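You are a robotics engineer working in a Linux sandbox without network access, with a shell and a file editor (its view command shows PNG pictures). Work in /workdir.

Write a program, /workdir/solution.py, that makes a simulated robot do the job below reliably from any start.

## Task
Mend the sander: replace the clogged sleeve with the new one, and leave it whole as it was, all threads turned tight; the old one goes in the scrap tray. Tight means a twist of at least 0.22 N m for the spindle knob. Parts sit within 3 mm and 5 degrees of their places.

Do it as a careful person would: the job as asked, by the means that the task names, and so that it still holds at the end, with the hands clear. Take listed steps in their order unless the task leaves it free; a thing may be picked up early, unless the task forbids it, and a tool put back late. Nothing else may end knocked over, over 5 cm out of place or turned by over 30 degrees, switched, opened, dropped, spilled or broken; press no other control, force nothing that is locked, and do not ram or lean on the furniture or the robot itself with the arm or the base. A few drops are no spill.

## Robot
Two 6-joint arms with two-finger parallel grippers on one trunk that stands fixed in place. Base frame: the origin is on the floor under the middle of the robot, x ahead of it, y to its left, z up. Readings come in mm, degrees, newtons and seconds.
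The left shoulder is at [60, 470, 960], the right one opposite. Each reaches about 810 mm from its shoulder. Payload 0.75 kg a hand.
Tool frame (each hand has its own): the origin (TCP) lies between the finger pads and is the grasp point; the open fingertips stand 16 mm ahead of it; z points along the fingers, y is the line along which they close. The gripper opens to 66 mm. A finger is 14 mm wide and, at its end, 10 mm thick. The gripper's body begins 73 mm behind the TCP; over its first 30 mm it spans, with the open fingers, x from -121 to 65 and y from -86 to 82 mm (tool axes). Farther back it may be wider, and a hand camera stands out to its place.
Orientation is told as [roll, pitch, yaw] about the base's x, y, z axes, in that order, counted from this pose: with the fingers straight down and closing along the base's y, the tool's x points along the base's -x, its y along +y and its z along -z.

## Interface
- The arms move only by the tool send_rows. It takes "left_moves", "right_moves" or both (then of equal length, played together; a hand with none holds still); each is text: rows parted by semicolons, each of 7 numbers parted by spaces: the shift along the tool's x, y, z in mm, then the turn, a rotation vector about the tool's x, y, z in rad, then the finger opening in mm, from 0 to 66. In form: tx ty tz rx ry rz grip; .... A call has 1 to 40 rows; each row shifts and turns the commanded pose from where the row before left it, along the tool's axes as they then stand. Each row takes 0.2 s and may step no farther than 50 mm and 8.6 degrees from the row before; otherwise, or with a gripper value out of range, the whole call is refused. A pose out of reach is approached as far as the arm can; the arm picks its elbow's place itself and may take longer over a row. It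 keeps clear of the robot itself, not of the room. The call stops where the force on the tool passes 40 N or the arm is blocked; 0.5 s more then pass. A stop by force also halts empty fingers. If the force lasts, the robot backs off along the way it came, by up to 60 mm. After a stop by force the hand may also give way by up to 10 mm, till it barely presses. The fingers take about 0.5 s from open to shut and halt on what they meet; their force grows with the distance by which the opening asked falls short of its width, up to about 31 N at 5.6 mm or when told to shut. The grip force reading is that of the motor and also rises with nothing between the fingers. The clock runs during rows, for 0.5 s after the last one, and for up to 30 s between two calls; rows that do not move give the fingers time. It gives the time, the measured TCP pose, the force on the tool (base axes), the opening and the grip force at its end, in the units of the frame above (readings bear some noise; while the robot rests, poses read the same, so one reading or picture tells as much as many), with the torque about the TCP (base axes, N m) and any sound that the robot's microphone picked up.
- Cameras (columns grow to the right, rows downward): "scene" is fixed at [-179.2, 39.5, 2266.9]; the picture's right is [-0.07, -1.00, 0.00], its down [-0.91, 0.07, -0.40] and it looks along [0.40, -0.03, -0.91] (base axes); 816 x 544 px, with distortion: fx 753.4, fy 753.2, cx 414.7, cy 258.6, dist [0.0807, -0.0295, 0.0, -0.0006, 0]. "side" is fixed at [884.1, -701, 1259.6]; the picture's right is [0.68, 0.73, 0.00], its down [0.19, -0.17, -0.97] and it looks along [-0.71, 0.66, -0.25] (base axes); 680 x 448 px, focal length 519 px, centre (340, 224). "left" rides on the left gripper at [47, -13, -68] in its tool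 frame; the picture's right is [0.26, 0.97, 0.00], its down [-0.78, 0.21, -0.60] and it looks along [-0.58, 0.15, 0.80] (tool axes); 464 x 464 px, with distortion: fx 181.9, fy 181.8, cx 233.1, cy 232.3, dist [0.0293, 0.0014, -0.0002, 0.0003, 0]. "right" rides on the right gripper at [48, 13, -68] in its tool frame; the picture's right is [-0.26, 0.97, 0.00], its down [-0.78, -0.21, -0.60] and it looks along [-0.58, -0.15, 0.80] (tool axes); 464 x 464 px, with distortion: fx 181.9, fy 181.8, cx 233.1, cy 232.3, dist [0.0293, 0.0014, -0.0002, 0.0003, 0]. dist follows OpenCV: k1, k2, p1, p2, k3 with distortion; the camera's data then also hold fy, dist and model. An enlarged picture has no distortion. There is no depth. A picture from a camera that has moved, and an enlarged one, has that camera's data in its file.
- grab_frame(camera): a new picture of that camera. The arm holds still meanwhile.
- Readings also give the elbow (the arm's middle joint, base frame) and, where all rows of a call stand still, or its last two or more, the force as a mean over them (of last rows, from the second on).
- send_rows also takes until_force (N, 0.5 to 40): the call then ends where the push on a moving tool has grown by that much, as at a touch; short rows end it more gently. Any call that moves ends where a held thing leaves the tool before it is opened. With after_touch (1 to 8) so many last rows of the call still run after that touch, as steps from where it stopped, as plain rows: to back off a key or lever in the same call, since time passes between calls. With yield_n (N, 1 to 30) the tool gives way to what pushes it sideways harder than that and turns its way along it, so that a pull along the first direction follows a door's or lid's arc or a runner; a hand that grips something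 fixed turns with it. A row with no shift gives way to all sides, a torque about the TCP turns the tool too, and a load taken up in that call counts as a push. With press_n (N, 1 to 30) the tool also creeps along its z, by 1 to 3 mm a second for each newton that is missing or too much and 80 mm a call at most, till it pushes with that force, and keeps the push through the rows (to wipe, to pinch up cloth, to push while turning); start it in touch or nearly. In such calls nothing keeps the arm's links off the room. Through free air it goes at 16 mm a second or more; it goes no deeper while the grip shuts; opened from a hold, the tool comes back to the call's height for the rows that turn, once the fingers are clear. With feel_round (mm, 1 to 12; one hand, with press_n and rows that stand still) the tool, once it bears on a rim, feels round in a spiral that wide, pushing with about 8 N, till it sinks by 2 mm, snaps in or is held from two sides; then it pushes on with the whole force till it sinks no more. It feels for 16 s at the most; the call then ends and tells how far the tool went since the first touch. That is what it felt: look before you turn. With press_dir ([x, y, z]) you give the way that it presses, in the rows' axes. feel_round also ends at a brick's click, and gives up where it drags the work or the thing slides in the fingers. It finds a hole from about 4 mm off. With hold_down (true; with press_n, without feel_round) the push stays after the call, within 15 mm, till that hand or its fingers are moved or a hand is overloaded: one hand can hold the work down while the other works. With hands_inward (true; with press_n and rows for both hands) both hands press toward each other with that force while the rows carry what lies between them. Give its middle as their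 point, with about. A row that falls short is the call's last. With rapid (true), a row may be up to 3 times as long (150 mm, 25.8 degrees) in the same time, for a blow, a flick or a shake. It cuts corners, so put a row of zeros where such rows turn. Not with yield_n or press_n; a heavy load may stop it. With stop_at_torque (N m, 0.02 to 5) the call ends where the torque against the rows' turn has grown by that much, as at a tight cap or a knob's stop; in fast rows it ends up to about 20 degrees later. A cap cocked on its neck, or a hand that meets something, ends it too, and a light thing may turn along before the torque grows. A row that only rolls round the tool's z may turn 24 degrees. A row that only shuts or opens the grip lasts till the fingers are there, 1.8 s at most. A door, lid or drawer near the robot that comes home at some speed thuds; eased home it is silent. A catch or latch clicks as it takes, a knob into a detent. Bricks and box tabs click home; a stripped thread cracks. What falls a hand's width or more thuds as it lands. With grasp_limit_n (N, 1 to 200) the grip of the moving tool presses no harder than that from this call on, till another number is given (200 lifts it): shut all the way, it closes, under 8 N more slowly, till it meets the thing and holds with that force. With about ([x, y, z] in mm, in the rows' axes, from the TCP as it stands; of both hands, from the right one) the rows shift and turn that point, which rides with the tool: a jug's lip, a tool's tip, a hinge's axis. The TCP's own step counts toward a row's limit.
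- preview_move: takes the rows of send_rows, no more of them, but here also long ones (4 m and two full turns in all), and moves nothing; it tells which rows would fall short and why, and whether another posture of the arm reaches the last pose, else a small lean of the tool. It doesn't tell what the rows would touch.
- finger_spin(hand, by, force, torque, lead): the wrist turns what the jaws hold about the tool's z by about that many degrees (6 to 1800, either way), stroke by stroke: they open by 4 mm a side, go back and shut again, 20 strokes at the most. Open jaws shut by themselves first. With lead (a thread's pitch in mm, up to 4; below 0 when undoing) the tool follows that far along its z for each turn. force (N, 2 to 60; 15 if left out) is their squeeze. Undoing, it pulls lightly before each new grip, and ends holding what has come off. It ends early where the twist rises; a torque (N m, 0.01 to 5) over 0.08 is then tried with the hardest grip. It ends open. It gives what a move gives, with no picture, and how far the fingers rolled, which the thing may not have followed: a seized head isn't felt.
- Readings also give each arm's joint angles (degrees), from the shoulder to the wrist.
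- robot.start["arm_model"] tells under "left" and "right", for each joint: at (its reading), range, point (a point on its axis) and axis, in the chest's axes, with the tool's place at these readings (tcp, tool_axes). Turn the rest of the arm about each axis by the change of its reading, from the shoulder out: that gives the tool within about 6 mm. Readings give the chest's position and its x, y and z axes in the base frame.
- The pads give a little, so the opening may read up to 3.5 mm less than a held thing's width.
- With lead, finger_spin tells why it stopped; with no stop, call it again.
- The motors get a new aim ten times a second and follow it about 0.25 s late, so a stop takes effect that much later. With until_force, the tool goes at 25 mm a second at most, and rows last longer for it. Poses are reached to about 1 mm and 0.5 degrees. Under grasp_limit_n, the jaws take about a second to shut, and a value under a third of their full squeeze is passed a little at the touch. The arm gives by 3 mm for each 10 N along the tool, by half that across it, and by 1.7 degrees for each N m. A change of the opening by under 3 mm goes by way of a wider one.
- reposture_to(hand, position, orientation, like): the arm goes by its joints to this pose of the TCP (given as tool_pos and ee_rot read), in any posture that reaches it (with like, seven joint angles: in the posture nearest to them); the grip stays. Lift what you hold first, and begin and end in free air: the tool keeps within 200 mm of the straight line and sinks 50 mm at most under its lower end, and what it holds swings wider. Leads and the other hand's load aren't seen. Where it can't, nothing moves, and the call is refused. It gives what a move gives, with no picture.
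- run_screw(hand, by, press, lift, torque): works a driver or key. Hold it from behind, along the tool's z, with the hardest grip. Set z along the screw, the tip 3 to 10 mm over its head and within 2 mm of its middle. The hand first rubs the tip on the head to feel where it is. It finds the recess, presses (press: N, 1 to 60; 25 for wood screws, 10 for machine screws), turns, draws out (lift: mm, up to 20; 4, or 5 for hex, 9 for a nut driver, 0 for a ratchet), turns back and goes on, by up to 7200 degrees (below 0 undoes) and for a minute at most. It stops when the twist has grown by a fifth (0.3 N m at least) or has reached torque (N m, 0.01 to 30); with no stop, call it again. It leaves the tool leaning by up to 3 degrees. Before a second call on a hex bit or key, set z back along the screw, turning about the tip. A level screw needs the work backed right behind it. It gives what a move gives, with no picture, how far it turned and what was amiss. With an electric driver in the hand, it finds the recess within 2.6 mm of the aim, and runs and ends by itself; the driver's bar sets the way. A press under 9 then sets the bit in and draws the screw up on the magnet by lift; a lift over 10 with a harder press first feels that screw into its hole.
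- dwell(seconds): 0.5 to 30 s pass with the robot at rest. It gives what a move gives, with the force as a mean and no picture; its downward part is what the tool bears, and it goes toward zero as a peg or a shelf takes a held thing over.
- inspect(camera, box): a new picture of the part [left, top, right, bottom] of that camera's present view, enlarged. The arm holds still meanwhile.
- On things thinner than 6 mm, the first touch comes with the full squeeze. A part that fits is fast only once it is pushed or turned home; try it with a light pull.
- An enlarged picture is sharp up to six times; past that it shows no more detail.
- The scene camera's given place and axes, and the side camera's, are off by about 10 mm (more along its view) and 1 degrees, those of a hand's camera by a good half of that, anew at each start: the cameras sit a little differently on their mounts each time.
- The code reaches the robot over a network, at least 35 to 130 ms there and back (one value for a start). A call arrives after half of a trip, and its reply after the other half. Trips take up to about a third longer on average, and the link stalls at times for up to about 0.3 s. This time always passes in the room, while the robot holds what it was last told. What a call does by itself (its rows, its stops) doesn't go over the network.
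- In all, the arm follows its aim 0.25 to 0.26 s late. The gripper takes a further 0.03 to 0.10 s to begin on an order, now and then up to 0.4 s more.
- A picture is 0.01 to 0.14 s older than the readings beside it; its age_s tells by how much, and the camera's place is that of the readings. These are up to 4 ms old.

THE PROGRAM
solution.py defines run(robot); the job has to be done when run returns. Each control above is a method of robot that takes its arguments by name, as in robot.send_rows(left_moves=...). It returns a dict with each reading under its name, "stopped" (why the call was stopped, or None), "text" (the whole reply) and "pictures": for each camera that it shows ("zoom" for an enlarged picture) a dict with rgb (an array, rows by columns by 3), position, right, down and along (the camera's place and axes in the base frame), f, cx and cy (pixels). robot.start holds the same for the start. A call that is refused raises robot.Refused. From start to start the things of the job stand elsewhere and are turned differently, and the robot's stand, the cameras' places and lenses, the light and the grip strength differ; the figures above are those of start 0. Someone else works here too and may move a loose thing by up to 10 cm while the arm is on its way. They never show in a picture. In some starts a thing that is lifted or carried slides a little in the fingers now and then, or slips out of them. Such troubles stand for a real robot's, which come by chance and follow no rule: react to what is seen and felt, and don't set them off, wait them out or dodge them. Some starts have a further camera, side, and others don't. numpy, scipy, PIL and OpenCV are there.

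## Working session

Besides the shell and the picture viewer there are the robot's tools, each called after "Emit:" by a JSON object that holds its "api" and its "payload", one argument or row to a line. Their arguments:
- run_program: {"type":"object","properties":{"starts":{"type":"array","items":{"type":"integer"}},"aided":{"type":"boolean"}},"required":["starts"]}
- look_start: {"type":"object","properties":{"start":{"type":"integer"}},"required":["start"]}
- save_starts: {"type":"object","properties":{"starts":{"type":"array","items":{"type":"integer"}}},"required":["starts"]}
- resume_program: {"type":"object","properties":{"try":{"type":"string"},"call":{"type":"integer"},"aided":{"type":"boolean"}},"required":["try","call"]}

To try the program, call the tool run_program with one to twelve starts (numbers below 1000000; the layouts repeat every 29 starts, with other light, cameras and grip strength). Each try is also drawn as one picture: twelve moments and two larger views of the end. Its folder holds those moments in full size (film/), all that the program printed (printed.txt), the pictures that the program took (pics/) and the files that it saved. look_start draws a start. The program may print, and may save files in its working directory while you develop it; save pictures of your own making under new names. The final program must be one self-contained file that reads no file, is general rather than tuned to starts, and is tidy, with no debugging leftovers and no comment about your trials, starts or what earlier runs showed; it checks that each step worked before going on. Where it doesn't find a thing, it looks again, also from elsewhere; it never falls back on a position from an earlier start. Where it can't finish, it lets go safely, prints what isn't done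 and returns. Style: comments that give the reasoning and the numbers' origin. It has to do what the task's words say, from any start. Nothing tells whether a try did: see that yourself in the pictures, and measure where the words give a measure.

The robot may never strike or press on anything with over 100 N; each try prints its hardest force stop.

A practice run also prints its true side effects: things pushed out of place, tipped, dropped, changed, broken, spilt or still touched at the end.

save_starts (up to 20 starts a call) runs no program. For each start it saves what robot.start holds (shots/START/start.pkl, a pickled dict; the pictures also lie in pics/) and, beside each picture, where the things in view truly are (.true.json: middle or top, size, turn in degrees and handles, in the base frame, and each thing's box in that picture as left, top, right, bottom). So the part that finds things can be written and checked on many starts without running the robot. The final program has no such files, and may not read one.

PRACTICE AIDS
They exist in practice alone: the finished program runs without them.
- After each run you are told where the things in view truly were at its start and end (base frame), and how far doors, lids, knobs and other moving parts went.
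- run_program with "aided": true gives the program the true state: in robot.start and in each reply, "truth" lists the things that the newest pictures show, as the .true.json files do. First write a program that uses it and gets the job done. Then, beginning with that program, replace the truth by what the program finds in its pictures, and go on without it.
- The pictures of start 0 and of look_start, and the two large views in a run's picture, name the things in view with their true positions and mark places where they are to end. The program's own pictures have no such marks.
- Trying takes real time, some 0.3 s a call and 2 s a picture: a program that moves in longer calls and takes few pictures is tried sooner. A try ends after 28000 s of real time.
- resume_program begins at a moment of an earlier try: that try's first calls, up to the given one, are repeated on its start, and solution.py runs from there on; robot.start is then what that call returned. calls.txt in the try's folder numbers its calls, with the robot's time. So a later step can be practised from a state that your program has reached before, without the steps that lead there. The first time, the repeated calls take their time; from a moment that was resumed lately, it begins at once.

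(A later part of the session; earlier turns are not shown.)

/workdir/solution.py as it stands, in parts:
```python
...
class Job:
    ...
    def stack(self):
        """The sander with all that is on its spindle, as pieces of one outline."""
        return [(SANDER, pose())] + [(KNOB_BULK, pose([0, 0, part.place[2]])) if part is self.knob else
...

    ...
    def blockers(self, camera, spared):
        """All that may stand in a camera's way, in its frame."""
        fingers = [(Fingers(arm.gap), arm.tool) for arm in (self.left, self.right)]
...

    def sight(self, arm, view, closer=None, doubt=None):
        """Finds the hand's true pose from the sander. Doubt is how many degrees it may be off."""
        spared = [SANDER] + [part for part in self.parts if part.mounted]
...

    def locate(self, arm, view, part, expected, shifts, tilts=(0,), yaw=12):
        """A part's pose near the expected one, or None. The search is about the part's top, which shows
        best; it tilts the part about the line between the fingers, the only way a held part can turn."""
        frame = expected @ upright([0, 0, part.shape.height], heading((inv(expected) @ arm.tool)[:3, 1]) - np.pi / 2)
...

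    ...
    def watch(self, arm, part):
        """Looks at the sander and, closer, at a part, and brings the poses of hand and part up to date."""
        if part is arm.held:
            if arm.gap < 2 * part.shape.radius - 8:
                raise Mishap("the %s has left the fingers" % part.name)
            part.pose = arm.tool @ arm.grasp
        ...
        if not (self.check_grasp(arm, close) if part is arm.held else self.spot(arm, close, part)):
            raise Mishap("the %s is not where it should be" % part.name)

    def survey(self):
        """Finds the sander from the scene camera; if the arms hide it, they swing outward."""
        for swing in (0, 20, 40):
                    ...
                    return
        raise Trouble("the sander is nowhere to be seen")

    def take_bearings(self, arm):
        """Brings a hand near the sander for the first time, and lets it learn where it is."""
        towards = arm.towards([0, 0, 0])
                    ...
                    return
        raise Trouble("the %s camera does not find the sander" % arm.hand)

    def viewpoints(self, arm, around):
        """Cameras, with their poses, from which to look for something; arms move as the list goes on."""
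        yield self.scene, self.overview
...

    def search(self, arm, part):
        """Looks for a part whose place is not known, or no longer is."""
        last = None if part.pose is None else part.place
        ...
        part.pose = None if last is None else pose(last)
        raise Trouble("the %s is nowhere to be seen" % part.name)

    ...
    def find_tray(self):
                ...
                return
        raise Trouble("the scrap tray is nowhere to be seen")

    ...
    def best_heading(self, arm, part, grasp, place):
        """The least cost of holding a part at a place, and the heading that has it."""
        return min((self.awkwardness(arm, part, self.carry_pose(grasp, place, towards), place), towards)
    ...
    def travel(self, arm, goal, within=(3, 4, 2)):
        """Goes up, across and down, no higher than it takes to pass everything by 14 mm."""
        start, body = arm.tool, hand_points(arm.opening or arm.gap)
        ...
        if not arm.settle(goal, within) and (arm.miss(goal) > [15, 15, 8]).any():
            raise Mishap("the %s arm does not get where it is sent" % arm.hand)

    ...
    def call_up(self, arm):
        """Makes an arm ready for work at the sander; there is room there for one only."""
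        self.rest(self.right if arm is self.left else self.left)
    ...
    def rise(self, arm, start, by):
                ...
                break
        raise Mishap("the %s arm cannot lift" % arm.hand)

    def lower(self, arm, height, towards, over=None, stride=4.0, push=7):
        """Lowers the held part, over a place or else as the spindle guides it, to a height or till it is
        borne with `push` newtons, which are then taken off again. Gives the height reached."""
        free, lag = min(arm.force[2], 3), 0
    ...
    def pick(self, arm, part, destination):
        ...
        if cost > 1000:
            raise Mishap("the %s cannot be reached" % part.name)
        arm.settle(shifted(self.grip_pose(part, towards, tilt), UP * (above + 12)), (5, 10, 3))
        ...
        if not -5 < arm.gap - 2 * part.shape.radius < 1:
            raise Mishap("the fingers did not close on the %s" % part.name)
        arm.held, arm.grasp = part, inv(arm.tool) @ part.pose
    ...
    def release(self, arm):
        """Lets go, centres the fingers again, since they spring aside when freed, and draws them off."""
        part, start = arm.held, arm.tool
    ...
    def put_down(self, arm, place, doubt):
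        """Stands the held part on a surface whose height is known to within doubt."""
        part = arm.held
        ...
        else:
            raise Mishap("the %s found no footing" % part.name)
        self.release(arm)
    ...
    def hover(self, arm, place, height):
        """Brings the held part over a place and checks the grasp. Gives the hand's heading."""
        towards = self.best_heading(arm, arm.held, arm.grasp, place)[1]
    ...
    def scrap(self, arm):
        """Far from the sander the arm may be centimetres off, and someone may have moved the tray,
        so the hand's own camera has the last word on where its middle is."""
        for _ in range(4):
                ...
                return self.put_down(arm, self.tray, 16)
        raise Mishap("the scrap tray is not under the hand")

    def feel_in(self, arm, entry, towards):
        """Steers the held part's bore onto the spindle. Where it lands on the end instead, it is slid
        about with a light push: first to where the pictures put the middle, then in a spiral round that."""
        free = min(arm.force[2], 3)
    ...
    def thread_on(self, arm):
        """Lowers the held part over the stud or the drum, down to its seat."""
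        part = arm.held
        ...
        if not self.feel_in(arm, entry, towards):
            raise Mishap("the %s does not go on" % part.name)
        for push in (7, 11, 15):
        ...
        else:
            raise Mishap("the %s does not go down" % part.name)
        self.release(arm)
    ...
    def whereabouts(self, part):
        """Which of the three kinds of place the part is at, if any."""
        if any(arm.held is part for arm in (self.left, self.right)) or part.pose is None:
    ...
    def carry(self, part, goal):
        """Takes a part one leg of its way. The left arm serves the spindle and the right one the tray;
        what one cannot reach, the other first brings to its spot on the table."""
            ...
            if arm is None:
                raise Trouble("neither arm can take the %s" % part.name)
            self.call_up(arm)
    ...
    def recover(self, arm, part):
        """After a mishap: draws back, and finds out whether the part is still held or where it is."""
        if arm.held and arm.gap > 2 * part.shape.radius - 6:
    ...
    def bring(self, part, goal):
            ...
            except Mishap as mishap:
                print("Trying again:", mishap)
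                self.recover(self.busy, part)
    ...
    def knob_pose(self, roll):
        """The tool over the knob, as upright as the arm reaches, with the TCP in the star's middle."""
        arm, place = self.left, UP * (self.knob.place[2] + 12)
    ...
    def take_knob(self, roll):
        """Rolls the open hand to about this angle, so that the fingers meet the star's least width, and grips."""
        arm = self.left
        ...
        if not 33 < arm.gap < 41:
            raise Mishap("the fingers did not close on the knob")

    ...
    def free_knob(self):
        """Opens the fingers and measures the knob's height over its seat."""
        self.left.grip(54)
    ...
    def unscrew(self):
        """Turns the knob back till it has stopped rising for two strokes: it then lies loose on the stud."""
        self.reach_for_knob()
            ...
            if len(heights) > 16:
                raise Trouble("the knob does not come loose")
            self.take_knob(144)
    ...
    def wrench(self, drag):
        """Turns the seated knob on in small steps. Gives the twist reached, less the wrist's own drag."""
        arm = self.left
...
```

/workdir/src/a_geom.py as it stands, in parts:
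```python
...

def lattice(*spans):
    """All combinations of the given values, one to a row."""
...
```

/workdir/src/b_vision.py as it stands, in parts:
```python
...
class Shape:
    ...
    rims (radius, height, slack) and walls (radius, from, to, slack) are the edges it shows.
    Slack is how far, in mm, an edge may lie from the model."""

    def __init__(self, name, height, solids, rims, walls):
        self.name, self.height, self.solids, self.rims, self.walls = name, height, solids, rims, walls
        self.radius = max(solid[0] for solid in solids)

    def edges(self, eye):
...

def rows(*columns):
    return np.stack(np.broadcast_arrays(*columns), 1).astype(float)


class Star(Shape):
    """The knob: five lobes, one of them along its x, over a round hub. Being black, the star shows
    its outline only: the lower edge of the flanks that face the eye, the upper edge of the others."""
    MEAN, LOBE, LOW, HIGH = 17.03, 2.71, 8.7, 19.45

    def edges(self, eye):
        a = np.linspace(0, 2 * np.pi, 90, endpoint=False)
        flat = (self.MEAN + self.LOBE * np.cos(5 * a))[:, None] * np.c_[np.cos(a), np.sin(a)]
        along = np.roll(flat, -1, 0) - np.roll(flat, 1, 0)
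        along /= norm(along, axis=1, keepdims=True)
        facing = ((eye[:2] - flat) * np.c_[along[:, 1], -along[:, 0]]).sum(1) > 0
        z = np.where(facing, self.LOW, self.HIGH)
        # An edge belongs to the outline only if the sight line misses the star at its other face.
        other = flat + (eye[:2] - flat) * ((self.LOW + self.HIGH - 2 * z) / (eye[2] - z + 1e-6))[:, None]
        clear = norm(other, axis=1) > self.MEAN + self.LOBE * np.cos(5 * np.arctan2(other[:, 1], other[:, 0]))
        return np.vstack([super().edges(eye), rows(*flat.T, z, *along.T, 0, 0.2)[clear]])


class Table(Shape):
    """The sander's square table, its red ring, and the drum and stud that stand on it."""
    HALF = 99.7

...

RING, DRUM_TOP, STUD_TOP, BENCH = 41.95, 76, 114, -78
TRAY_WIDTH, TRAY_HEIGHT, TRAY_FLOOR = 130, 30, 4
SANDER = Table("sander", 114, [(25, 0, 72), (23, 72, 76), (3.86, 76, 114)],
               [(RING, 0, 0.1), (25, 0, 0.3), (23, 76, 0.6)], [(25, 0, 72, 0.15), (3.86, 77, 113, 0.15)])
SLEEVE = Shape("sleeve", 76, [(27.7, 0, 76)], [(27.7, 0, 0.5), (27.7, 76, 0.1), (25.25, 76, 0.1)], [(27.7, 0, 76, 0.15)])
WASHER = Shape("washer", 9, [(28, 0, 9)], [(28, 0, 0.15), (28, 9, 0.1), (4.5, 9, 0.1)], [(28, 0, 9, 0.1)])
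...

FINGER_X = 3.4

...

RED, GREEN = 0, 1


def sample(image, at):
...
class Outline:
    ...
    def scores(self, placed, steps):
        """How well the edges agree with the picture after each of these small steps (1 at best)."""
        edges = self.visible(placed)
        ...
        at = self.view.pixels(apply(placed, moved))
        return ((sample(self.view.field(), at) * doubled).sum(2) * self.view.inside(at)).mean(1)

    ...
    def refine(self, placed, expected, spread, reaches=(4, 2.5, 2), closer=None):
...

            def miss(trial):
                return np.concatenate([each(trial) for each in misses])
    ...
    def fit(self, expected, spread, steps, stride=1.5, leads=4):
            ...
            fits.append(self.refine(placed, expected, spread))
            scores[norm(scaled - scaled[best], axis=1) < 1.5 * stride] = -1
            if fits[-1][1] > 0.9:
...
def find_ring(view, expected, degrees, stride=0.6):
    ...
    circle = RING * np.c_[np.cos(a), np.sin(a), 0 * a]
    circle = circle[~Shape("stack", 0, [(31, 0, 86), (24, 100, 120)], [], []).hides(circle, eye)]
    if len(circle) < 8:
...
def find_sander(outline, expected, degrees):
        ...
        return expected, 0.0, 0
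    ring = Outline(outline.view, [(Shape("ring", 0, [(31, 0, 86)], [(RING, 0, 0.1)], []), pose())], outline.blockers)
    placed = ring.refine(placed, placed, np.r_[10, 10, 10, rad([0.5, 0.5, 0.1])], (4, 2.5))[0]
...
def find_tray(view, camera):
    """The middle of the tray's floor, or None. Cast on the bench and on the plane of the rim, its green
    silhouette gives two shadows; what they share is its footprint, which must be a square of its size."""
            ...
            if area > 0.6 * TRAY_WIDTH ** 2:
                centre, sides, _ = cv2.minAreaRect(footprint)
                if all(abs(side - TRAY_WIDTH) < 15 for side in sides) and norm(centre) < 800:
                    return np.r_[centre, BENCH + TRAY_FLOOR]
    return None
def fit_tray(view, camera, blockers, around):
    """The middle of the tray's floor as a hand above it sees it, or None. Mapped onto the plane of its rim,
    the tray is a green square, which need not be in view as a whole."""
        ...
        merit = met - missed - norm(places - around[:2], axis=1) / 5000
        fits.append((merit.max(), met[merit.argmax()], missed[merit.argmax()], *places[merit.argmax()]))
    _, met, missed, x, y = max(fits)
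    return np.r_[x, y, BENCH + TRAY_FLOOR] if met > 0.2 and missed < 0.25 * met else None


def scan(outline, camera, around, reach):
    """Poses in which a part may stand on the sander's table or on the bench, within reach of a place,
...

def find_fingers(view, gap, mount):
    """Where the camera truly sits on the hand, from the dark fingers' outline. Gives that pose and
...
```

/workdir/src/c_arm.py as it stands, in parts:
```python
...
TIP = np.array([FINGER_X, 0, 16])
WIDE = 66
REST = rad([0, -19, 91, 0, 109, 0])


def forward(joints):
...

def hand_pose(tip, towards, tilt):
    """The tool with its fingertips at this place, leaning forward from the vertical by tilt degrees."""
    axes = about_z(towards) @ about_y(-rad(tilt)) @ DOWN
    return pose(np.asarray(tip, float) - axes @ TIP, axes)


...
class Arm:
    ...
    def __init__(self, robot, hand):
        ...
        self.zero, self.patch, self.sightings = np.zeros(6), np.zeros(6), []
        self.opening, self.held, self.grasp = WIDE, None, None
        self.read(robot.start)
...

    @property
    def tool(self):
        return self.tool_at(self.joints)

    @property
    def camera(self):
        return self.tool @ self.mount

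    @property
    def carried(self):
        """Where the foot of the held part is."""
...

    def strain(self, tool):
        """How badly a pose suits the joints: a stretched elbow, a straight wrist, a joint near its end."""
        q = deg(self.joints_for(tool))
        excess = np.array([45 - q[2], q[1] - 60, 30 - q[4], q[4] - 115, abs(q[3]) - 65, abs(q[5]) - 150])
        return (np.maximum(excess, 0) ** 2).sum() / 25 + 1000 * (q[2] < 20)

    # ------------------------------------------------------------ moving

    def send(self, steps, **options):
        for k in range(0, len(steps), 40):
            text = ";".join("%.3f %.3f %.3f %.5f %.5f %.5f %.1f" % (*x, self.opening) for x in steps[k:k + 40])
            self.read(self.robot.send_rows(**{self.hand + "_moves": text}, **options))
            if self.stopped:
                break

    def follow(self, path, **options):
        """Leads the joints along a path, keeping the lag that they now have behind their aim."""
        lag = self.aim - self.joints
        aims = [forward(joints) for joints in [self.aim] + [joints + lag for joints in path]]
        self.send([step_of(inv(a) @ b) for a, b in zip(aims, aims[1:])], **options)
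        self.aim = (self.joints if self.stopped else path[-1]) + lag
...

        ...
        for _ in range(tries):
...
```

View /workdir/v/a.png

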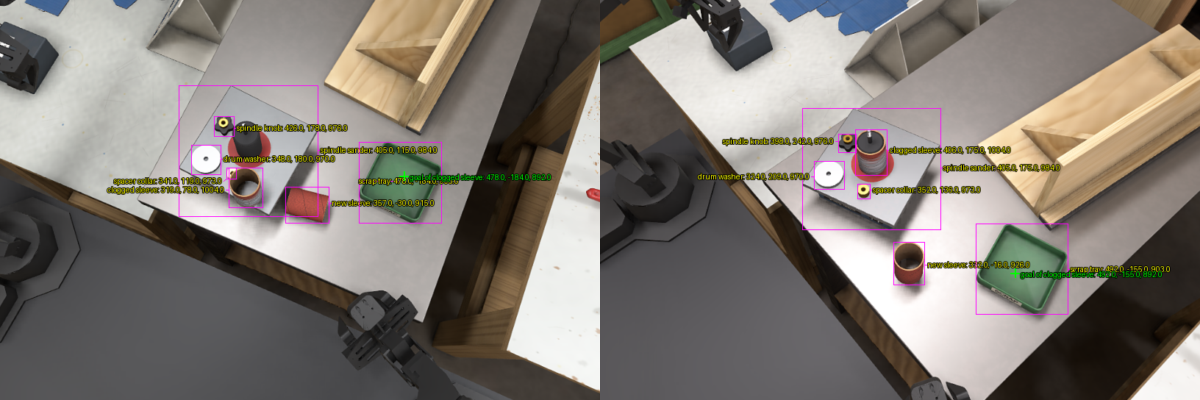

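```bash
cd /workdir && cp -r src src_022 && python - <<'E'
s=open('src/a_geom.py').read()
s=s.replace('''def lattice(*spans):''','''def unit(vector):
    return vector / max(norm(vector), 1e-9)


def swing(start, end):
    """The least turn that takes one unit vector into another."""
    axis = np.cross(start, end) + [1e-9, 0, 0]  # opposite vectors leave the axis free
    return turn(unit(axis) * np.arctan2(norm(axis), np.dot(start, end)))


def rows(*columns):
    return np.stack(np.broadcast_arrays(*columns), 1).astype(float)


def cage(radius, low, high):
    """Points on the two rims of a cylinder."""
    a = np.arange(16) * np.pi / 8
    return np.vstack([rows(radius * np.cos(a), radius * np.sin(a), z) for z in (low, high)])


def lattice(*spans):''')
open('src/a_geom.py','w').write(s)

s=open('src/b_vision.py').read()
s=s.replace('''def rows(*columns):
    return np.stack(np.broadcast_arrays(*columns), 1).astype(float)


''','')
s=s.replace('''    Slack is how far, in mm, an edge may lie from the model."""

    def __init__(self, name, height, solids, rims, walls):
        self.name, self.height, self.solids, self.rims, self.walls = name, height, solids, rims, walls
        self.radius = max(solid[0] for solid in solids)
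''','''    Slack is how far, in mm, an edge may lie from the model. Rests are the tilts at which it can lie
    on a level surface, each with the headings (degrees) that look different enough to be tried."""

    def __init__(self, name, height, solids, rims=(), walls=(), rests=((0, [0]),)):
        self.name, self.height, self.solids, self.rims, self.walls = name, height, solids, rims, walls
        self.radius = max(solid[0] for solid in solids)
        self.hull = np.vstack([cage(*solid) for solid in solids])
        # The star comes to rest on two lobes, which lie 36 degrees to either side of its -x.
        self.rests = [pose(axes=about_z(rad(towards))) @ inv(self.footing(about_y(rad(tilt)) @ UP))
                      for tilt, headings in rests for towards in headings]

    def footing(self, up):
        """With this direction of the shape pointing up: the level frame under its middle that it stands on."""
        middle = UP * self.height / 2
        return pose(middle + up * ((self.hull - middle) @ up).min(), swing(UP, up))
''')
a=s.index('class Star(');b=s.index('class Table(')
s=s[:a]+'''class Star(Shape):
    """The knob: five lobes, one of them along its x, over a round hub. Being black, the star shows
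    its outline only: those edges of either face whose sight lines miss the other face."""
    MEAN, LOBE, LOW, HIGH = 17.03, 2.71, 8.7, 19.45

    def edges(self, eye):
        a = np.linspace(0, 2 * np.pi, 90, endpoint=False)
        flat = (self.MEAN + self.LOBE * np.cos(5 * a))[:, None] * np.c_[np.cos(a), np.sin(a)]
        along = np.roll(flat, -1, 0) - np.roll(flat, 1, 0)
        along /= norm(along, axis=1, keepdims=True)
        facing = ((eye[:2] - flat) * np.c_[along[:, 1], -along[:, 0]]).sum(1) > 0
        out = [super().edges(eye)]
        for z, other in ((self.LOW, self.HIGH), (self.HIGH, self.LOW)):
            beyond = (eye[2] - z) * (other - z) > 0  # the other face is the nearer one
            there = flat + (eye[:2] - flat) * (other - z) / (eye[2] - z + 1e-6)
            clear = norm(there, axis=1) > self.MEAN + self.LOBE * np.cos(5 * np.arctan2(there[:, 1], there[:, 0]))
            out.append(rows(*flat.T, z, *along.T, 0, 0.2)[clear & (facing == beyond)])
        return np.vstack(out)


'''+s[b:]
s=s.replace('''RING, DRUM_TOP, STUD_TOP, BENCH = 41.95, 76, 114, -78
TRAY_WIDTH, TRAY_HEIGHT, TRAY_FLOOR = 130, 30, 4
''','''class Tray(Shape):
    """The scrap tray, from the middle of its floor. Only its four walls are in a hand's way."""

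    def distance(self, points):
        across = abs(points[:, :2]).max(1) - TRAY_WIDTH / 2
        return np.hypot(across, np.maximum(points[:, 2] - self.height, 0)).min()


RING, DRUM_TOP, STUD_TOP, BENCH = 41.95, 76, 114, -78
TRAY_WIDTH, TRAY_HEIGHT, TRAY_FLOOR = 130, 30, 4
SCRAP_TRAY = Tray("tray", TRAY_HEIGHT - TRAY_FLOOR, [(TRAY_WIDTH / 2, -TRAY_FLOOR, -2)])
''')
a=s.index('SLEEVE = Shape(');b=s.index('FINGER_X = ')
s=s[:a]+'''SLEEVE = Shape("sleeve", 76, [(27.7, 0, 76)], [(27.7, 0, 0.5), (25.25, 0, 0.1), (27.7, 76, 0.1), (25.25, 76, 0.1)],
               [(27.7, 0, 76, 0.15)], [(0, [0]), (90, range(0, 180, 9))])
WASHER = Shape("washer", 9, [(28, 0, 9)], [(28, 0, 0.15), (28, 9, 0.1), (4.5, 0, 0.1), (4.5, 9, 0.1)], [(28, 0, 9, 0.1)])
COLLAR = Shape("collar", 14, [(10.95, 0, 14)], [(10.95, 0, 0.1), (10.95, 14, 0.1), (4.5, 0, 0.1), (4.5, 14, 0.1)],
               [(10.95, 0, 14, 0.1)], [(0, [0]), (90, range(0, 180, 18))])
KNOB = Star("knob", 20, [(9, 0, 8), (19.75, 8, 19.5)], [(9, 0, 0.3), (4.5, 0, 0.3), (4.55, 19.6, 0.2)], [(9, 0, 8, 0.2)],
            [(0, range(0, 72, 18)), (180, range(0, 72, 18)), (43, range(0, 360, 20)), (90, range(0, 360, 20))])
KNOB_BULK = Shape("knob", 20, [(11, 0, 8), (21, 8, 24)])  # where its turn and height are not known

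'''+s[b:]
s=s.replace('[(31, 0, 86), (24, 100, 120)], [], [])','[(31, 0, 86), (24, 100, 120)])').replace('[(RING, 0, 0.1)], []), pose())','[(RING, 0, 0.1)]), pose())')
s=s.replace('''after each of these small steps (1 at best)."""''','''after each of these small steps; many edges count
        for somewhat more than few."""''')
s=s.replace("* self.view.inside(at)).mean(1)","* self.view.inside(at)).sum(1) / len(edges) ** 0.75")
s=s.replace("scores[norm(scaled - scaled[best], axis=1) < 1.5 * stride] = -1","scores[norm(scaled - scaled[best], axis=1) < 1.5 * stride] = -np.inf")
s=s.replace('''"""The middle of the tray's floor, or None. Cast''','''"""The tray's pose, or None. Cast''')
s=s.replace("centre, sides, _ = cv2.minAreaRect(footprint)","centre, sides, angle = cv2.minAreaRect(footprint)")
s=s.replace("return np.r_[centre, BENCH + TRAY_FLOOR]","return upright([*centre, BENCH + TRAY_FLOOR], rad(angle))")
s=s.replace('''"""The middle of the tray's floor as a hand above it sees it''','''"""The tray's pose as a hand above it sees it''')
s=s.replace("*places[merit.argmax()]))","*places[merit.argmax()], yaw))").replace("_, met, missed, x, y = max(fits)","_, met, missed, x, y, yaw = max(fits)")
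s=s.replace("return np.r_[x, y, BENCH + TRAY_FLOOR] if met","return upright([x, y, BENCH + TRAY_FLOOR], yaw) if met")
a=s.index('def scan(');b=s.index('def find_fingers(')
s=s[:a]+'''def scan(view, camera, shape, blockers, guesses):
    """Tries a shape in each guessed pose, slid about by half a cell; it looks much the same that far.
    Gives the poses that the picture bears out, the best first."""
    middle = np.mean([guess[:3, 3] for guess in guesses], 0)
    coarse = view.shrunk(view.focal[0] / norm(camera[:3, 3] - middle) / 1.2)
    steps, leads = lattice(*[span(CELL / 2, 2.5)] * 2, *[[0]] * 4), []
    for guess in guesses:
        scores = Outline(coarse, [(shape, pose(axes=guess[:3, :3]))], blockers).scores(inv(camera) @ pose(guess[:3, 3]), steps)
        leads.append((scores.max(), shifted(guess, steps[scores.argmax(), :3])))
    centre, fits = pose(UP * shape.height / 2), []
    outline = Outline(view, [(shape, inv(centre))], blockers)
    for _, lead in sorted(leads, key=lambda lead: -lead[0])[:8]:
        spread = np.r_[5, 5, 5, rad([6, 6, 12 if shape is KNOB else 0.01])]
        steps = lattice(*[span(3, 1.5)] * 3, *[rad(span(4, 4))] * 2, [0])
        fits.append(outline.fit(inv(camera) @ lead @ centre, spread, steps, leads=1))
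    return [camera @ placed @ inv(centre) for placed, share, count in sorted(fits, key=lambda fit: -fit[1] ** 2 * np.sqrt(fit[2]))
            if share > 0.78 and count >= 30]


'''+s[b:]
s=s.replace("RED, GREEN = 0, 1\n","RED, GREEN = 0, 1\nCELL = 35\n")
open('src/b_vision.py','w').write(s)

s=open('src/c_arm.py').read()
s=s.replace("REST = rad([0, -19, 91, 0, 109, 0])\n","REST = rad([0, -19, 91, 0, 109, 0])\nSTRAIGHTEST = rad(28)\n")
s=s.replace('''def hand_pose(tip, towards, tilt):
    """The tool with its fingertips at this place, leaning forward from the vertical by tilt degrees."""
    axes = about_z(towards) @ about_y(-rad(tilt)) @ DOWN
    return pose(np.asarray(tip, float) - axes @ TIP, axes)
''','''def hand_axes(towards, tilt):
    """The tool's axes when the fingers lean forward from the vertical by tilt degrees."""
    return about_z(towards) @ about_y(-rad(tilt)) @ DOWN


def hand_pose(tip, axes):
    """The tool with its fingertips at this place."""
    return pose(np.asarray(tip, float) - axes @ TIP, axes)


def upward(tool):
    """The steepest way up that keeps between the fingers."""
    return unit(UP - tool[2, 1] * tool[:3, 1])
''')
s=s.replace("self.opening, self.held, self.grasp = WIDE, None, None","self.opening, self.held, self.grasp, self.up = WIDE, None, None, UP")
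s=s.replace('''    @property
    def carried(self):
        """Where the foot of the held part is."""
        return (self.tool @ self.grasp)[:3, 3]
''','''    @property
    def footing(self):
        """In the tool frame, what the held part will stand on."""
        return self.grasp @ self.held.shape.footing(self.up)

    @property
    def carried(self):
        """Where the foot of the held part is."""
        return (self.tool @ self.footing)[:3, 3]
''')
a=s.index('    def strain(');b=s.index('    # ------------------------------------------------------------ moving')
s=s[:a]+'''    def strain(self, tool):
        """How badly a pose suits the joints: a stretched elbow, a straight or twisted wrist, a joint near its end."""
        q = deg(self.joints_for(tool))
        if q[2] < deg(STRAIGHTEST) or not 18 < q[4] < 122 or max(abs(q[3]), abs(q[5])) > 165:
            return IMPOSSIBLE
        excess = np.array([45 - q[2], q[1] - 60, 30 - q[4], q[4] - 115, abs(q[5]) - 150])
        return (np.maximum(excess, 0) ** 2).sum() / 25 + (q[3] / 40) ** 2 + (q[5] / 45) ** 2

    def reachable(self, goal):
        """The goal, leaned about the TCP as far as it takes to keep the elbow from stretching."""
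        home = self.shoulder - goal[:3, 3]
        axis = unit(np.cross(-goal[:3, 2], home))
        for angle in rad(np.arange(0, 45, 0.5)):
            leaned = pose(goal[:3, 3], turn(axis * angle) @ goal[:3, :3])
            if self.joints_for(leaned)[2] > STRAIGHTEST:
                break
        return leaned

    def way(self, start, goal, shares):
        """Poses along a straight line. They turn as the joints would, so that no joint is led past its end."""
        first, last = self.joints_for(start), self.joints_for(goal)
        return [self.reachable(pose((1 - k) * start[:3, 3] + k * goal[:3, 3], self.tool_at((1 - k) * first + k * last)[:3, :3]))
                for k in shares]

'''+s[b:]
a=s.index('    def follow(');b=s.index('    def miss(')
s=s[:a]+'''    def follow(self, path):
        """Leads the joints along a path, keeping the lag that they now have behind their aim. Sag and
        friction make up a few degrees of it; more than 7 would only wind the arm up against something."""
        lag, steps = np.clip(self.aim - self.joints, -rad(7), rad(7)), []
        for joints in path:
            whole = step_of(inv(forward(self.aim)) @ forward(joints + lag))
            count = int(max(norm(whole[:3]) / 45, deg(norm(whole[3:])) / 8)) + 1
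            aims = [forward(aim) for aim in np.linspace(self.aim, joints + lag, count + 1)]
            steps += [step_of(inv(a) @ b) for a, b in zip(aims, aims[1:])]
            self.aim = joints + lag
        self.send(steps)
        if self.stopped:
            self.aim = self.joints + lag
            raise Mishap("the %s arm was stopped (%s)" % (self.hand, self.stopped))

    def move(self, goal, pace=25):
        """Along a straight line, easing in and out; pace is the mean length of a row."""
        start, goal = self.tool, self.reachable(goal)
        turned = deg(abs(self.joints_for(goal) - self.joints).max())
        count = int(max(norm((goal - start)[:3, 3]) / pace, turned / 5)) + 1
        shares = (1 - np.cos(np.pi * np.arange(1, count + 1) / count)) / 2
        self.follow([self.joints_for(tool) for tool in self.way(start, goal, shares)])

'''+s[b:]
s=s.replace('''make up what is missing."""
        for _ in range(tries):''','''make up what is missing."""
        goal = self.reachable(goal)
        for _ in range(tries):''')
s=s.replace("WIDE = 66\n","WIDE = 66\nIMPOSSIBLE = 1000\n")
open('src/c_arm.py','w').write(s)
E
cat > src/d_job.py <<'E'


# ---------------------------------------------------------------- the job

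SEAT = {SLEEVE: 0, WASHER: 77, COLLAR: 86, KNOB: 100}
ENTRY = {SLEEVE: DRUM_TOP, WASHER: STUD_TOP, COLLAR: STUD_TOP, KNOB: STUD_TOP}
SPOT = {SLEEVE: (-63, -63, 0), WASHER: (-63, 63, 0), COLLAR: (-72, -2, 0), KNOB: (6, 72, 0)}
WAIST = {SLEEVE: 51, WASHER: 4.5, COLLAR: 8, KNOB: 13}
SQUEEZE = {SLEEVE: 10, WASHER: 200, COLLAR: 200, KNOB: 200}
PITCH, THREAD, TWIST = 1.25, 7.4, 0.42
STIFFNESS = 0.7
CLEAR = STUD_TOP + 16
HOVER = 18
FLATTEST = 62
SPINDLE, TABLE, TRAY = "spindle", "table", "tray"


class Part:
    """A thing and where it was last seen; doubt is how many mm that may be off."""

    def __init__(self, name, shape, mounted=True):
        self.name, self.shape, self.mounted = name, shape, mounted
        self.pose = pose([0, 0, SEAT[shape]]) if mounted else None
        self.doubt = 6

    @property
    def place(self):
        return self.pose[:3, 3]

    @property
    def middle(self):
        return apply(self.pose, UP * self.shape.height / 2)

    @property
    def heights(self):
        return apply(self.pose, self.shape.hull)[:, 2]

    @property
    def stands(self):
        return lean(self.pose) < 10

    @property
    def over_spindle(self):
        return norm(self.middle[:2]) < 30

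    @property
    def opening(self):
        return min(WIDE, 2 * self.shape.radius + 16)

    def corners(self, margin):
        return apply(self.pose, cage(self.shape.radius + margin, -margin, self.shape.height + margin))


class Job:
    def __init__(self, robot):
        self.left, self.right, self.scene = Arm(robot, "left"), Arm(robot, "right"), Camera(robot, "scene")
        self.old, self.new = Part("clogged sleeve", SLEEVE), Part("new sleeve", SLEEVE, False)
        self.washer, self.collar, self.knob = Part("washer", WASHER), Part("collar", COLLAR), Part("knob", KNOB)
        self.parts = [self.old, self.washer, self.collar, self.knob, self.new]
        self.tray = Part("scrap tray", SCRAP_TRAY, False)
        self.at_work, self.overview, self.twist = self.left, None, 0

    # ------------------------------------------------------------ looking

    def stack(self):
        """The sander with all that is on its spindle, as pieces of one outline."""
        return [(SANDER, pose())] + [(KNOB_BULK, pose([0, 0, part.place[2]])) if part is self.knob else
                                     (part.shape, pose([0, 0, SEAT[part.shape]])) for part in self.parts if part.mounted]

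    def things(self, spared):
        """The shapes and poses of the sander and of all else whose place is known."""
        for arm in (self.left, self.right):
            if arm.held:
                arm.held.pose = arm.tool @ arm.grasp
        return [(SANDER, pose())] * (SANDER not in spared) + [
            (part.shape, part.pose) for part in self.parts + [self.tray] if part not in spared and part.pose is not None]

    def blockers(self, camera, spared):
        """All that may stand in a camera's way, in its frame."""
        fingers = [(Fingers(arm.gap), arm.tool) for arm in (self.left, self.right)]
        return [(shape, inv(camera) @ at) for shape, at in self.things(spared + [self.tray]) + fingers]

    def sight(self, arm, view, closer=None, doubt=None):
        """Finds the hand's true pose from the sander. Doubt is how many degrees it may be off."""
        spared = [SANDER] + [part for part in self.parts if part.mounted]
        outline, expected = Outline(view, self.stack(), self.blockers(arm.camera, spared)), inv(arm.camera)
        spread, fits = np.r_[4, 4, 4, rad([1] * 3)], []
        if doubt is None:
            fits.append(outline.fit(expected, spread, lattice(*[span(6, 1.5)] * 3, [0], [0], [0]), leads=2))
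        if not fits or fits[0][1] < 0.8:
            fits.append(find_sander(outline, expected, doubt or 5))
        placed, share, count = max(fits, key=lambda fit: fit[1] * np.sqrt(fit[2]))
        if share < 0.65 or count < 40:
            return False
        if closer:
            placed = outline.refine(placed, placed, spread, closer=closer)[0]
        arm.sighted(inv(arm.mount @ placed))
        return True

    def locate(self, arm, view, part, expected, shifts, tilts=(0,), yaw=12):
        """A part's pose near the expected one, or None. The search is about the part's top, which shows
        best; it tilts the part about the line between the fingers, the only way a held part can turn."""
        frame = expected @ upright([0, 0, part.shape.height], heading((inv(expected) @ arm.tool)[:3, 1]) - np.pi / 2)
        outline = Outline(view, [(part.shape, inv(frame) @ expected)], self.blockers(arm.camera, [part]))
        yaw = yaw if part.shape is KNOB else 0
        steps = lattice(*[span(far, 1.5) for far in shifts], [0], rad(tilts), rad(span(yaw, 6)))
        play = 1.5 if lean(expected) < 10 else 4
        spread = np.r_[np.maximum(shifts, 2), rad([play, max(play, *tilts), yaw + 0.01])]
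        placed, share, count = outline.fit(inv(arm.camera) @ frame, spread, steps)
        return arm.camera @ placed @ inv(frame) @ expected if share > 0.68 and count >= 20 else None

    def spot(self, arm, view, part):
        """Finds a part that rests near where it is thought to be."""
        expected = upright(part.place, yaw_of(part.pose)) if lean(part.pose) < 4 else part.pose
        shifts = (part.doubt, part.doubt, max(3, part.doubt / 2) if part.stands else part.doubt)
        found = self.locate(arm, view, part, expected, shifts, yaw=36)
        if found is not None:
            part.pose, part.doubt = found, 6
        return found is not None

    def check_grasp(self, arm, view):
        """Finds how the held part now lies in the fingers, which it may have slid in."""
        part = arm.held
        for shifts, tilts in (((3, 1.5, 3), span(4, 2)), ((9, 1.5, 9), span(15, 3)), ((15, 0, part.shape.height / 3), span(28, 4))):
            found = self.locate(arm, view, part, arm.tool @ arm.grasp, shifts, tilts)
            if found is not None:
                part.pose, arm.grasp = found, inv(arm.tool) @ found
                return True
        return False

    def watch(self, arm, part):
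        """Looks at the sander and, closer, at a part, and brings the poses of hand and part up to date."""
        if part is arm.held:
            if arm.gap < 2 * part.shape.radius - 8:
                raise Mishap("the %s has left the fingers" % part.name)
            part.pose = arm.tool @ arm.grasp
        close = arm.look(part.corners(part.doubt))
        if norm(arm.tool[:2, 3]) < 200:
            self.sight(arm, arm.look(), close)
        if not (self.check_grasp(arm, close) if part is arm.held else self.spot(arm, close, part)):
            raise Mishap("the %s is not where it should be" % part.name)

    def survey(self):
        """Finds the sander from the scene camera; if the arms hide it, they swing outward."""
        for outward in (0, 20, 40):
            for arm in (self.left, self.right) if outward else ():
                arm.settle(arm.tool_at(REST + [rad(outward) * arm.side, 0, 0, 0, 0, 0]), (20, 20, 10))
            for eye in (self.scene, self.left.eye, self.right.eye):
                view = eye.look()
                placed = survey_sander(Outline(view, self.stack()))
                if placed is not None:
                    sander = view.told @ placed
                    self.left.sander = self.right.sander = upright(sander[:3, 3], yaw_of(sander))
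                    self.overview = inv(sander) @ self.scene.lens.told
                    return
        raise Trouble("the sander is nowhere to be seen")

    def take_bearings(self, arm):
        """Brings a hand near the sander for the first time, and lets it learn where it is."""
        towards = arm.towards([0, 0, 0])
        for back, height, tilt in ((90, 180, 18), (150, 190, 22), (120, 210, 28), (50, 175, 24)):
            back += max(0, norm(arm.shoulder[:2]) - 560)
            self.travel(arm, hand_pose(about_z(towards) @ [-back, 0, height], hand_axes(towards, tilt)), (8, 8, 3))
            view = arm.look()
            mount, share = find_fingers(view, arm.gap, arm.mount)
            if share > 0.6:
                arm.mount = mount
                if self.sight(arm, view, doubt=12):
                    return
        raise Trouble("the %s camera does not find the sander" % arm.hand)

    def viewpoints(self, arm, around):
        """Cameras, with their poses, from which to look for something; arms move as the list goes on."""
        if arm.sightings and arm is self.at_work:
            self.sight(arm, arm.look())
            yield arm.eye, arm.camera
        self.rest(self.at_work)
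        yield self.scene, self.overview
        for arm in (arm, self.right if arm is self.left else self.left):
            self.call_up(arm)
            for aside in rad([0, 40, -40]):
                towards = arm.towards(around) + aside
                views = [hand_pose(np.r_[around[:2], 150] - back * about_z(towards)[:, 0], hand_axes(towards, 15))
                         for back in (40, 90, 140, 190, 240)]
                self.travel(arm, min(views, key=arm.strain), (10, 10, 5))
                self.sight(arm, arm.look())
                yield arm.eye, arm.camera

    def guesses(self, part, last, eye, camera):
        """Groups of poses that a lost part may have, each small enough for one enlarged picture:
        back on the spindle, at a red patch if it is a sleeve, or on a tile near its last place."""
        shape, tiles = part.shape, []
        if last is not None and norm(last[:2]) < 100:
            slid = [upright(UP * z, rad(yaw)) for z in np.arange(SEAT[shape], ENTRY[shape] + 1, 3.5)
                    for yaw in range(0, 72 if shape is KNOB else 1, 18)]
            # A sleeve can also hang on the stud, leaning over the drum's edge.
            cocked = [pose(UP * 104, about_z(rad(towards)) @ about_y(rad(tilt))) @ pose([0.7 * tilt, 0, -32])
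                      for tilt in (8, 17, 26) for towards in range(0, 360, 20) if shape is SLEEVE]
            yield slid + cocked
        if shape is SLEEVE:
            wide = eye.look()
            places = [wide.on_plane(camera, blob.mean(0), BENCH + 35)[:2] for blob in wide.blobs(RED)]
            tiles += [place for place in places if 100 < norm(place) < 600][:6]
        if last is not None:
            tiles += list(last[:2] + sorted(lattice(*[span(6 * CELL if eye is self.scene else 3 * CELL, 3 * CELL)] * 2), key=norm))
        for tile in tiles:
            cells = [(*cell, z) for cell in tile + lattice(*[span(CELL, CELL)] * 2) for z in (0, BENCH)
                     if (abs(cell).max() < Table.HALF + 15 if z == 0 else abs(cell).max() > Table.HALF - 20)]
            yield [shifted(rest, cell) for cell in cells for rest in shape.rests]

    def search(self, arm, part):
        """Looks for a part whose place is not known, or no longer is."""
        known, last = part.pose, None if part.pose is None else part.middle
        part.pose, part.mounted = None, False
        try:
            for eye, camera in self.viewpoints(arm, arm.shoulder / 3 if last is None else last):
                blockers = self.blockers(camera, [])
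                for guesses in self.guesses(part, last, eye, camera):
                    middles = np.array([apply(inv(camera) @ guess, UP * part.shape.height / 2) for guess in guesses])
                    if not eye.lens.sees(middles, [], 0).any():
                        continue
                    reach = CELL / 2 + norm([part.shape.radius, part.shape.height / 2])
                    view = eye.look(np.vstack([middles + [x, y, 0] for x, y in lattice(*[(-reach, reach)] * 2)]))
                    for found in scan(view, camera, part.shape, blockers, guesses):
                        if self.plausible(part, found, view, camera):
                            known, part.doubt = found, 18
                            return
        finally:
            part.pose = known
        raise Trouble("the %s is nowhere to be seen" % part.name)

    def plausible(self, part, found, view, camera):
        """A find must not lie in another part, and a sleeve's waist must have its colour: red when new."""
        middle = apply(found, UP * part.shape.height / 2)
        for other in self.parts:
            if other.pose is not None and not other.mounted and norm(other.middle - middle) < 0.4 * (other.shape.height + part.shape.height):
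                return False
        if part.shape is not SLEEVE:
            return True
        way = heading(apply(inv(found), camera[:3, 3]))
        a, z = lattice(way + rad(span(40, 10)), [25, 35, 45]).T
        waist = view.pixels(apply(inv(camera) @ found, rows(SLEEVE.radius * np.cos(a), SLEEVE.radius * np.sin(a), z)))
        return (sample(view.shows(RED).astype(np.float32), waist).mean() > 0.35) == (part is self.new)

    def find_tray(self):
        for eye, camera in self.viewpoints(self.right, self.right.shoulder / 2):
            self.tray.pose = find_tray(eye.look(), camera)
            if self.tray.pose is not None:
                return
        raise Trouble("the scrap tray is nowhere to be seen")

    # ------------------------------------------------------------ planning

    def room(self, points, spared=(), tips=0):
        """How near these points come to each known thing. The first `tips` may be near table and bench."""
        upper = points[tips:]
        table = np.hypot(norm(np.maximum(abs(upper[:, :2]) - Table.HALF, 0), axis=1), np.maximum(upper[:, 2], 0)).min()
        return np.array([table, upper[:, 2].min() - BENCH] + [shape.distance(apply(inv(at), points)) for shape, at in self.things(spared)])

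    def awkwardness(self, arm, part, tool, place):
        """The cost of holding a part with its foot at a place, the tool in this pose, and of lifting it from there."""
        on_spindle = norm(place[:2]) < 30
        cost = arm.strain(tool) + arm.strain(shifted(tool, UP * (CLEAR - place[2] if on_spindle else HOVER + 20)))
        if cost >= IMPOSSIBLE or on_spindle and part.stands:
            return cost
        points = apply(tool, hand_points(part.opening))
        room = self.room(points, [part], 32 if place[2] > -20 else 0)
        room[1] = points[32:, 2].min() - BENCH
        # Nothing is known of what stands on the bench behind the sander, so the hand had better keep out.
        ahead = arm.sander[0, :3]
        behind = max((points[points[:, 2] < CLEAR] @ ahead).max(initial=0) - max(place @ ahead + 40, 140), 0)
        return cost + (np.maximum(20 - room, 0) ** 2).sum() / 9 + (behind / 25) ** 2 + IMPOSSIBLE * (room.min() < 3)

    def grips(self, part, tilt):
        """Tool poses all round a part, tilted from its axis by so many degrees. The fingertips pass its waist
        by 7 mm, as far as what it lies on lets them; the star is taken across its flats."""
        waist, floor = apply(part.pose, UP * WAIST[part.shape]), part.heights.min()
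        for towards in rad(np.arange(0, 360, 36 if part.shape is KNOB else 10)):
            axes = part.pose[:3, :3] @ hand_axes(towards, tilt)
            if abs(axes[2, 1]) < np.sin(rad(26)) and -axes[2, 2] > np.cos(rad(FLATTEST + 2)):
                tip, up = waist + 7 * axes[:, 2], upward(axes)
                lowest = floor + 1 + 6 * abs(axes[2, 0]) + part.opening / 2 * abs(axes[2, 1])
                if lowest < waist[2] + 2.5:
                    yield hand_pose(tip + up * max(0, lowest - tip[2]) / up[2], axes)

    def stances(self, part, grasp, destination):
        """The directions of a part that may point up where it is put down, each with a cost. A fallen part
        is stood up, on either end if it is round. The hand cannot turn a knob over in one go, but far
        enough for it to topple onto its hub. Failing that, a part is first moved as it lies."""
        back = -grasp[2, :3]
        axis = UP if part.shape is KNOB or back[2] > 0 else -UP
        angle = deg(np.arccos(back @ axis))
        if angle < FLATTEST + 1:
            yield axis, ((angle - 20) / 10) ** 2
        elif part.shape is KNOB and angle < FLATTEST + 68:
            yield turn(unit(np.cross(back, axis)) * rad(FLATTEST)) @ back, angle
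        if not part.stands and norm(part.middle - destination) > 60:
            yield part.pose[2, :3], 0 if destination[2] < -20 else 400

    def carry_pose(self, footing, place, towards):
        """The tool's pose that stands a part, so held, at a place, the hand heading as told."""
        return upright(place, towards + np.pi / 2 - heading(inv(footing)[:3, 1])) @ inv(footing)

    def best_heading(self, arm, part, footing, place):
        """The least cost of holding a part at a place, and the heading that has it."""
        return min((self.awkwardness(arm, part, self.carry_pose(footing, place, towards), place), towards)
                   for towards in arm.towards(place) + rad(np.arange(0, 360, 10)))

    def plan(self, arm, part, destination):
        """The best grip: its cost, the part's pose in the tool frame, and the part's direction that is to point
        up. The tilt must suit the destination too; steep grips are the surest, leaning ones reach the farthest."""
        foot, plans = np.r_[part.middle[:2], part.heights.min()], [(IMPOSSIBLE, None, None)]
        tilts = np.arange(20, 161, 6)
        for tilt in tilts if part.stands else np.r_[tilts, -tilts]:
            grips = [(self.awkwardness(arm, part, grip, foot) + (grip[2, 1] / 0.2) ** 2, grip) for grip in self.grips(part, tilt)]
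            cost, grip = min(grips, key=lambda grip: grip[0], default=(IMPOSSIBLE, None))
            if cost < IMPOSSIBLE:
                grasp = inv(grip) @ part.pose
                for up, extra in self.stances(part, grasp, destination):
                    later = self.best_heading(arm, part, grasp @ part.shape.footing(up), destination)[0]
                    plans.append((cost + extra + later, grasp, up))
        return min(plans, key=lambda plan: plan[0])

    # ------------------------------------------------------------ moving about

    def travel(self, arm, goal, within=(3, 4, 2)):
        """Goes up, across and down, no higher than it takes to pass everything by 14 mm."""
        start, body = arm.tool, hand_points(arm.opening or arm.gap)
        if arm.held:
            body = np.vstack([body, apply(arm.grasp, arm.held.shape.hull)])
        if (arm.miss(goal)[[0, 2]] > [12, 8]).any():
            lows = [apply(end, body)[:, 2].min() for end in (start, goal)]
            shares = np.linspace(0, 1, int(arm.miss(goal) @ [1 / 12, 0, 1 / 8]) + 4)
            for height in np.arange(min(*lows, CLEAR), CLEAR + 90, 8):
                first, last = [arm.reachable(shifted(end, UP * max(0, height - low))) for end, low in zip((start, goal), lows)]
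                if all(self.room(apply(tool, body), [arm.held]).min() > 14 for tool in arm.way(first, last, shares)):
                    break
            if first[2, 3] > start[2, 3] + 3:
                arm.settle(first, (6, 4, 4))
            arm.settle(last, (6, 6, 4))
        if not arm.settle(goal, within) and (arm.miss(arm.reachable(goal)) > [15, 15, 8]).any():
            raise Mishap("the %s arm does not get where it is sent" % arm.hand)

    def rest(self, arm):
        if abs(arm.joints - REST).max() > rad(10):
            self.travel(arm, arm.tool_at(REST), (20, 20, 10))

    def call_up(self, arm):
        """Makes an arm ready for work at the sander; there is room there for one only."""
        self.rest(self.right if arm is self.left else self.left)
        self.at_work = arm
        if not arm.sightings:
            self.take_bearings(arm)

    def rise(self, arm, start, by, up=UP):
        """Up from a pose, in stretches short enough to make up for the joints' drift."""
        for _ in range(int(by / 15) + 8):
            done = (arm.tool - start)[:3, 3] @ up
            if done > by - 4:
                return
            arm.move(shifted(start, up * min(by, done + (10 if done < 8 else 22))), pace=8)
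            if arm.force[2] < -20:
                break
        raise Mishap("the %s arm cannot lift" % arm.hand)

    def lower(self, arm, height, towards, over=None, stride=4.0, push=7):
        """Lowers the held part, over a place or else as the spindle guides it, to a height or till it is
        borne with `push` newtons, which are then taken off again. Gives the height reached."""
        free, lag = min(arm.force[2], 3), 0
        while arm.force[2] - free < push and lag < 15 + push / STIFFNESS and arm.carried[2] > height + 0.7:
            before = arm.carried
            by = min(stride, before[2] - height + 1)
            aside = before[:2] + 0.4 * (arm.force - np.clip(arm.force, -2.5, 2.5))[:2] if over is None else over[:2]
            arm.move(self.carry_pose(arm.footing, [*aside, before[2] - by], towards))
            lag = max(0, lag + by - (before - arm.carried)[2])
        reached, load = arm.carried[2], arm.force[2] - free
        if load > 5:
            arm.move(shifted(arm.tool, UP * min(lag, (load - 2) / STIFFNESS)))
        return reached

    # ------------------------------------------------------------ picking and placing

    def headroom(self, part, tool):
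        """How far the fingertips must rise from this pose to be over the part."""
        return max(part.heights.max() - apply(tool, TIP)[2], 0) / upward(tool)[2]

    def pick(self, arm, part, destination):
        for height, within in ((22, (3, 4, 2)), (12, (5, 10, 3))):
            cost, grasp, arm.up = self.plan(arm, part, destination)
            if cost >= IMPOSSIBLE:
                raise Mishap("the %s cannot be reached" % part.name)
            goal = part.pose @ inv(grasp)
            up, above = upward(goal), self.headroom(part, goal)
            self.travel(arm, shifted(goal, up * (above + height)), within)
            if height > 12:
                if abs(arm.opening - part.opening) > 3:
                    arm.grip(part.opening)
                self.watch(arm, part)
        arm.settle(shifted(goal, up * (above + 4)), (1.5, 3, 1.5))
        self.watch(arm, part)
        goal = part.pose @ inv(grasp)
        arm.settle(shifted(goal, up * 4), (1.5, 2.5, 1.5))
        arm.settle(goal, (1.2, 4 if part.shape is SLEEVE else 1.3, 1.5))
        arm.grip(0, SQUEEZE[part.shape])
        if not -5 < arm.gap - 2 * part.shape.radius < 1:
            raise Mishap("the fingers did not close on the %s" % part.name)
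        arm.held, arm.grasp, part.mounted = part, inv(arm.tool) @ part.pose, False
        self.rise(arm, arm.tool, CLEAR - part.heights.min() if part.over_spindle else HOVER + 2)
        self.watch(arm, part)

    def release(self, arm):
        """Lets go, centres the fingers again, since they spring aside when freed, and draws them off."""
        part, start = arm.held, arm.tool
        part.pose = start @ arm.grasp
        if part.shape is not KNOB and part.pose[2, 2] < -0.9:
            part.pose = part.pose @ part.shape.footing(-UP)
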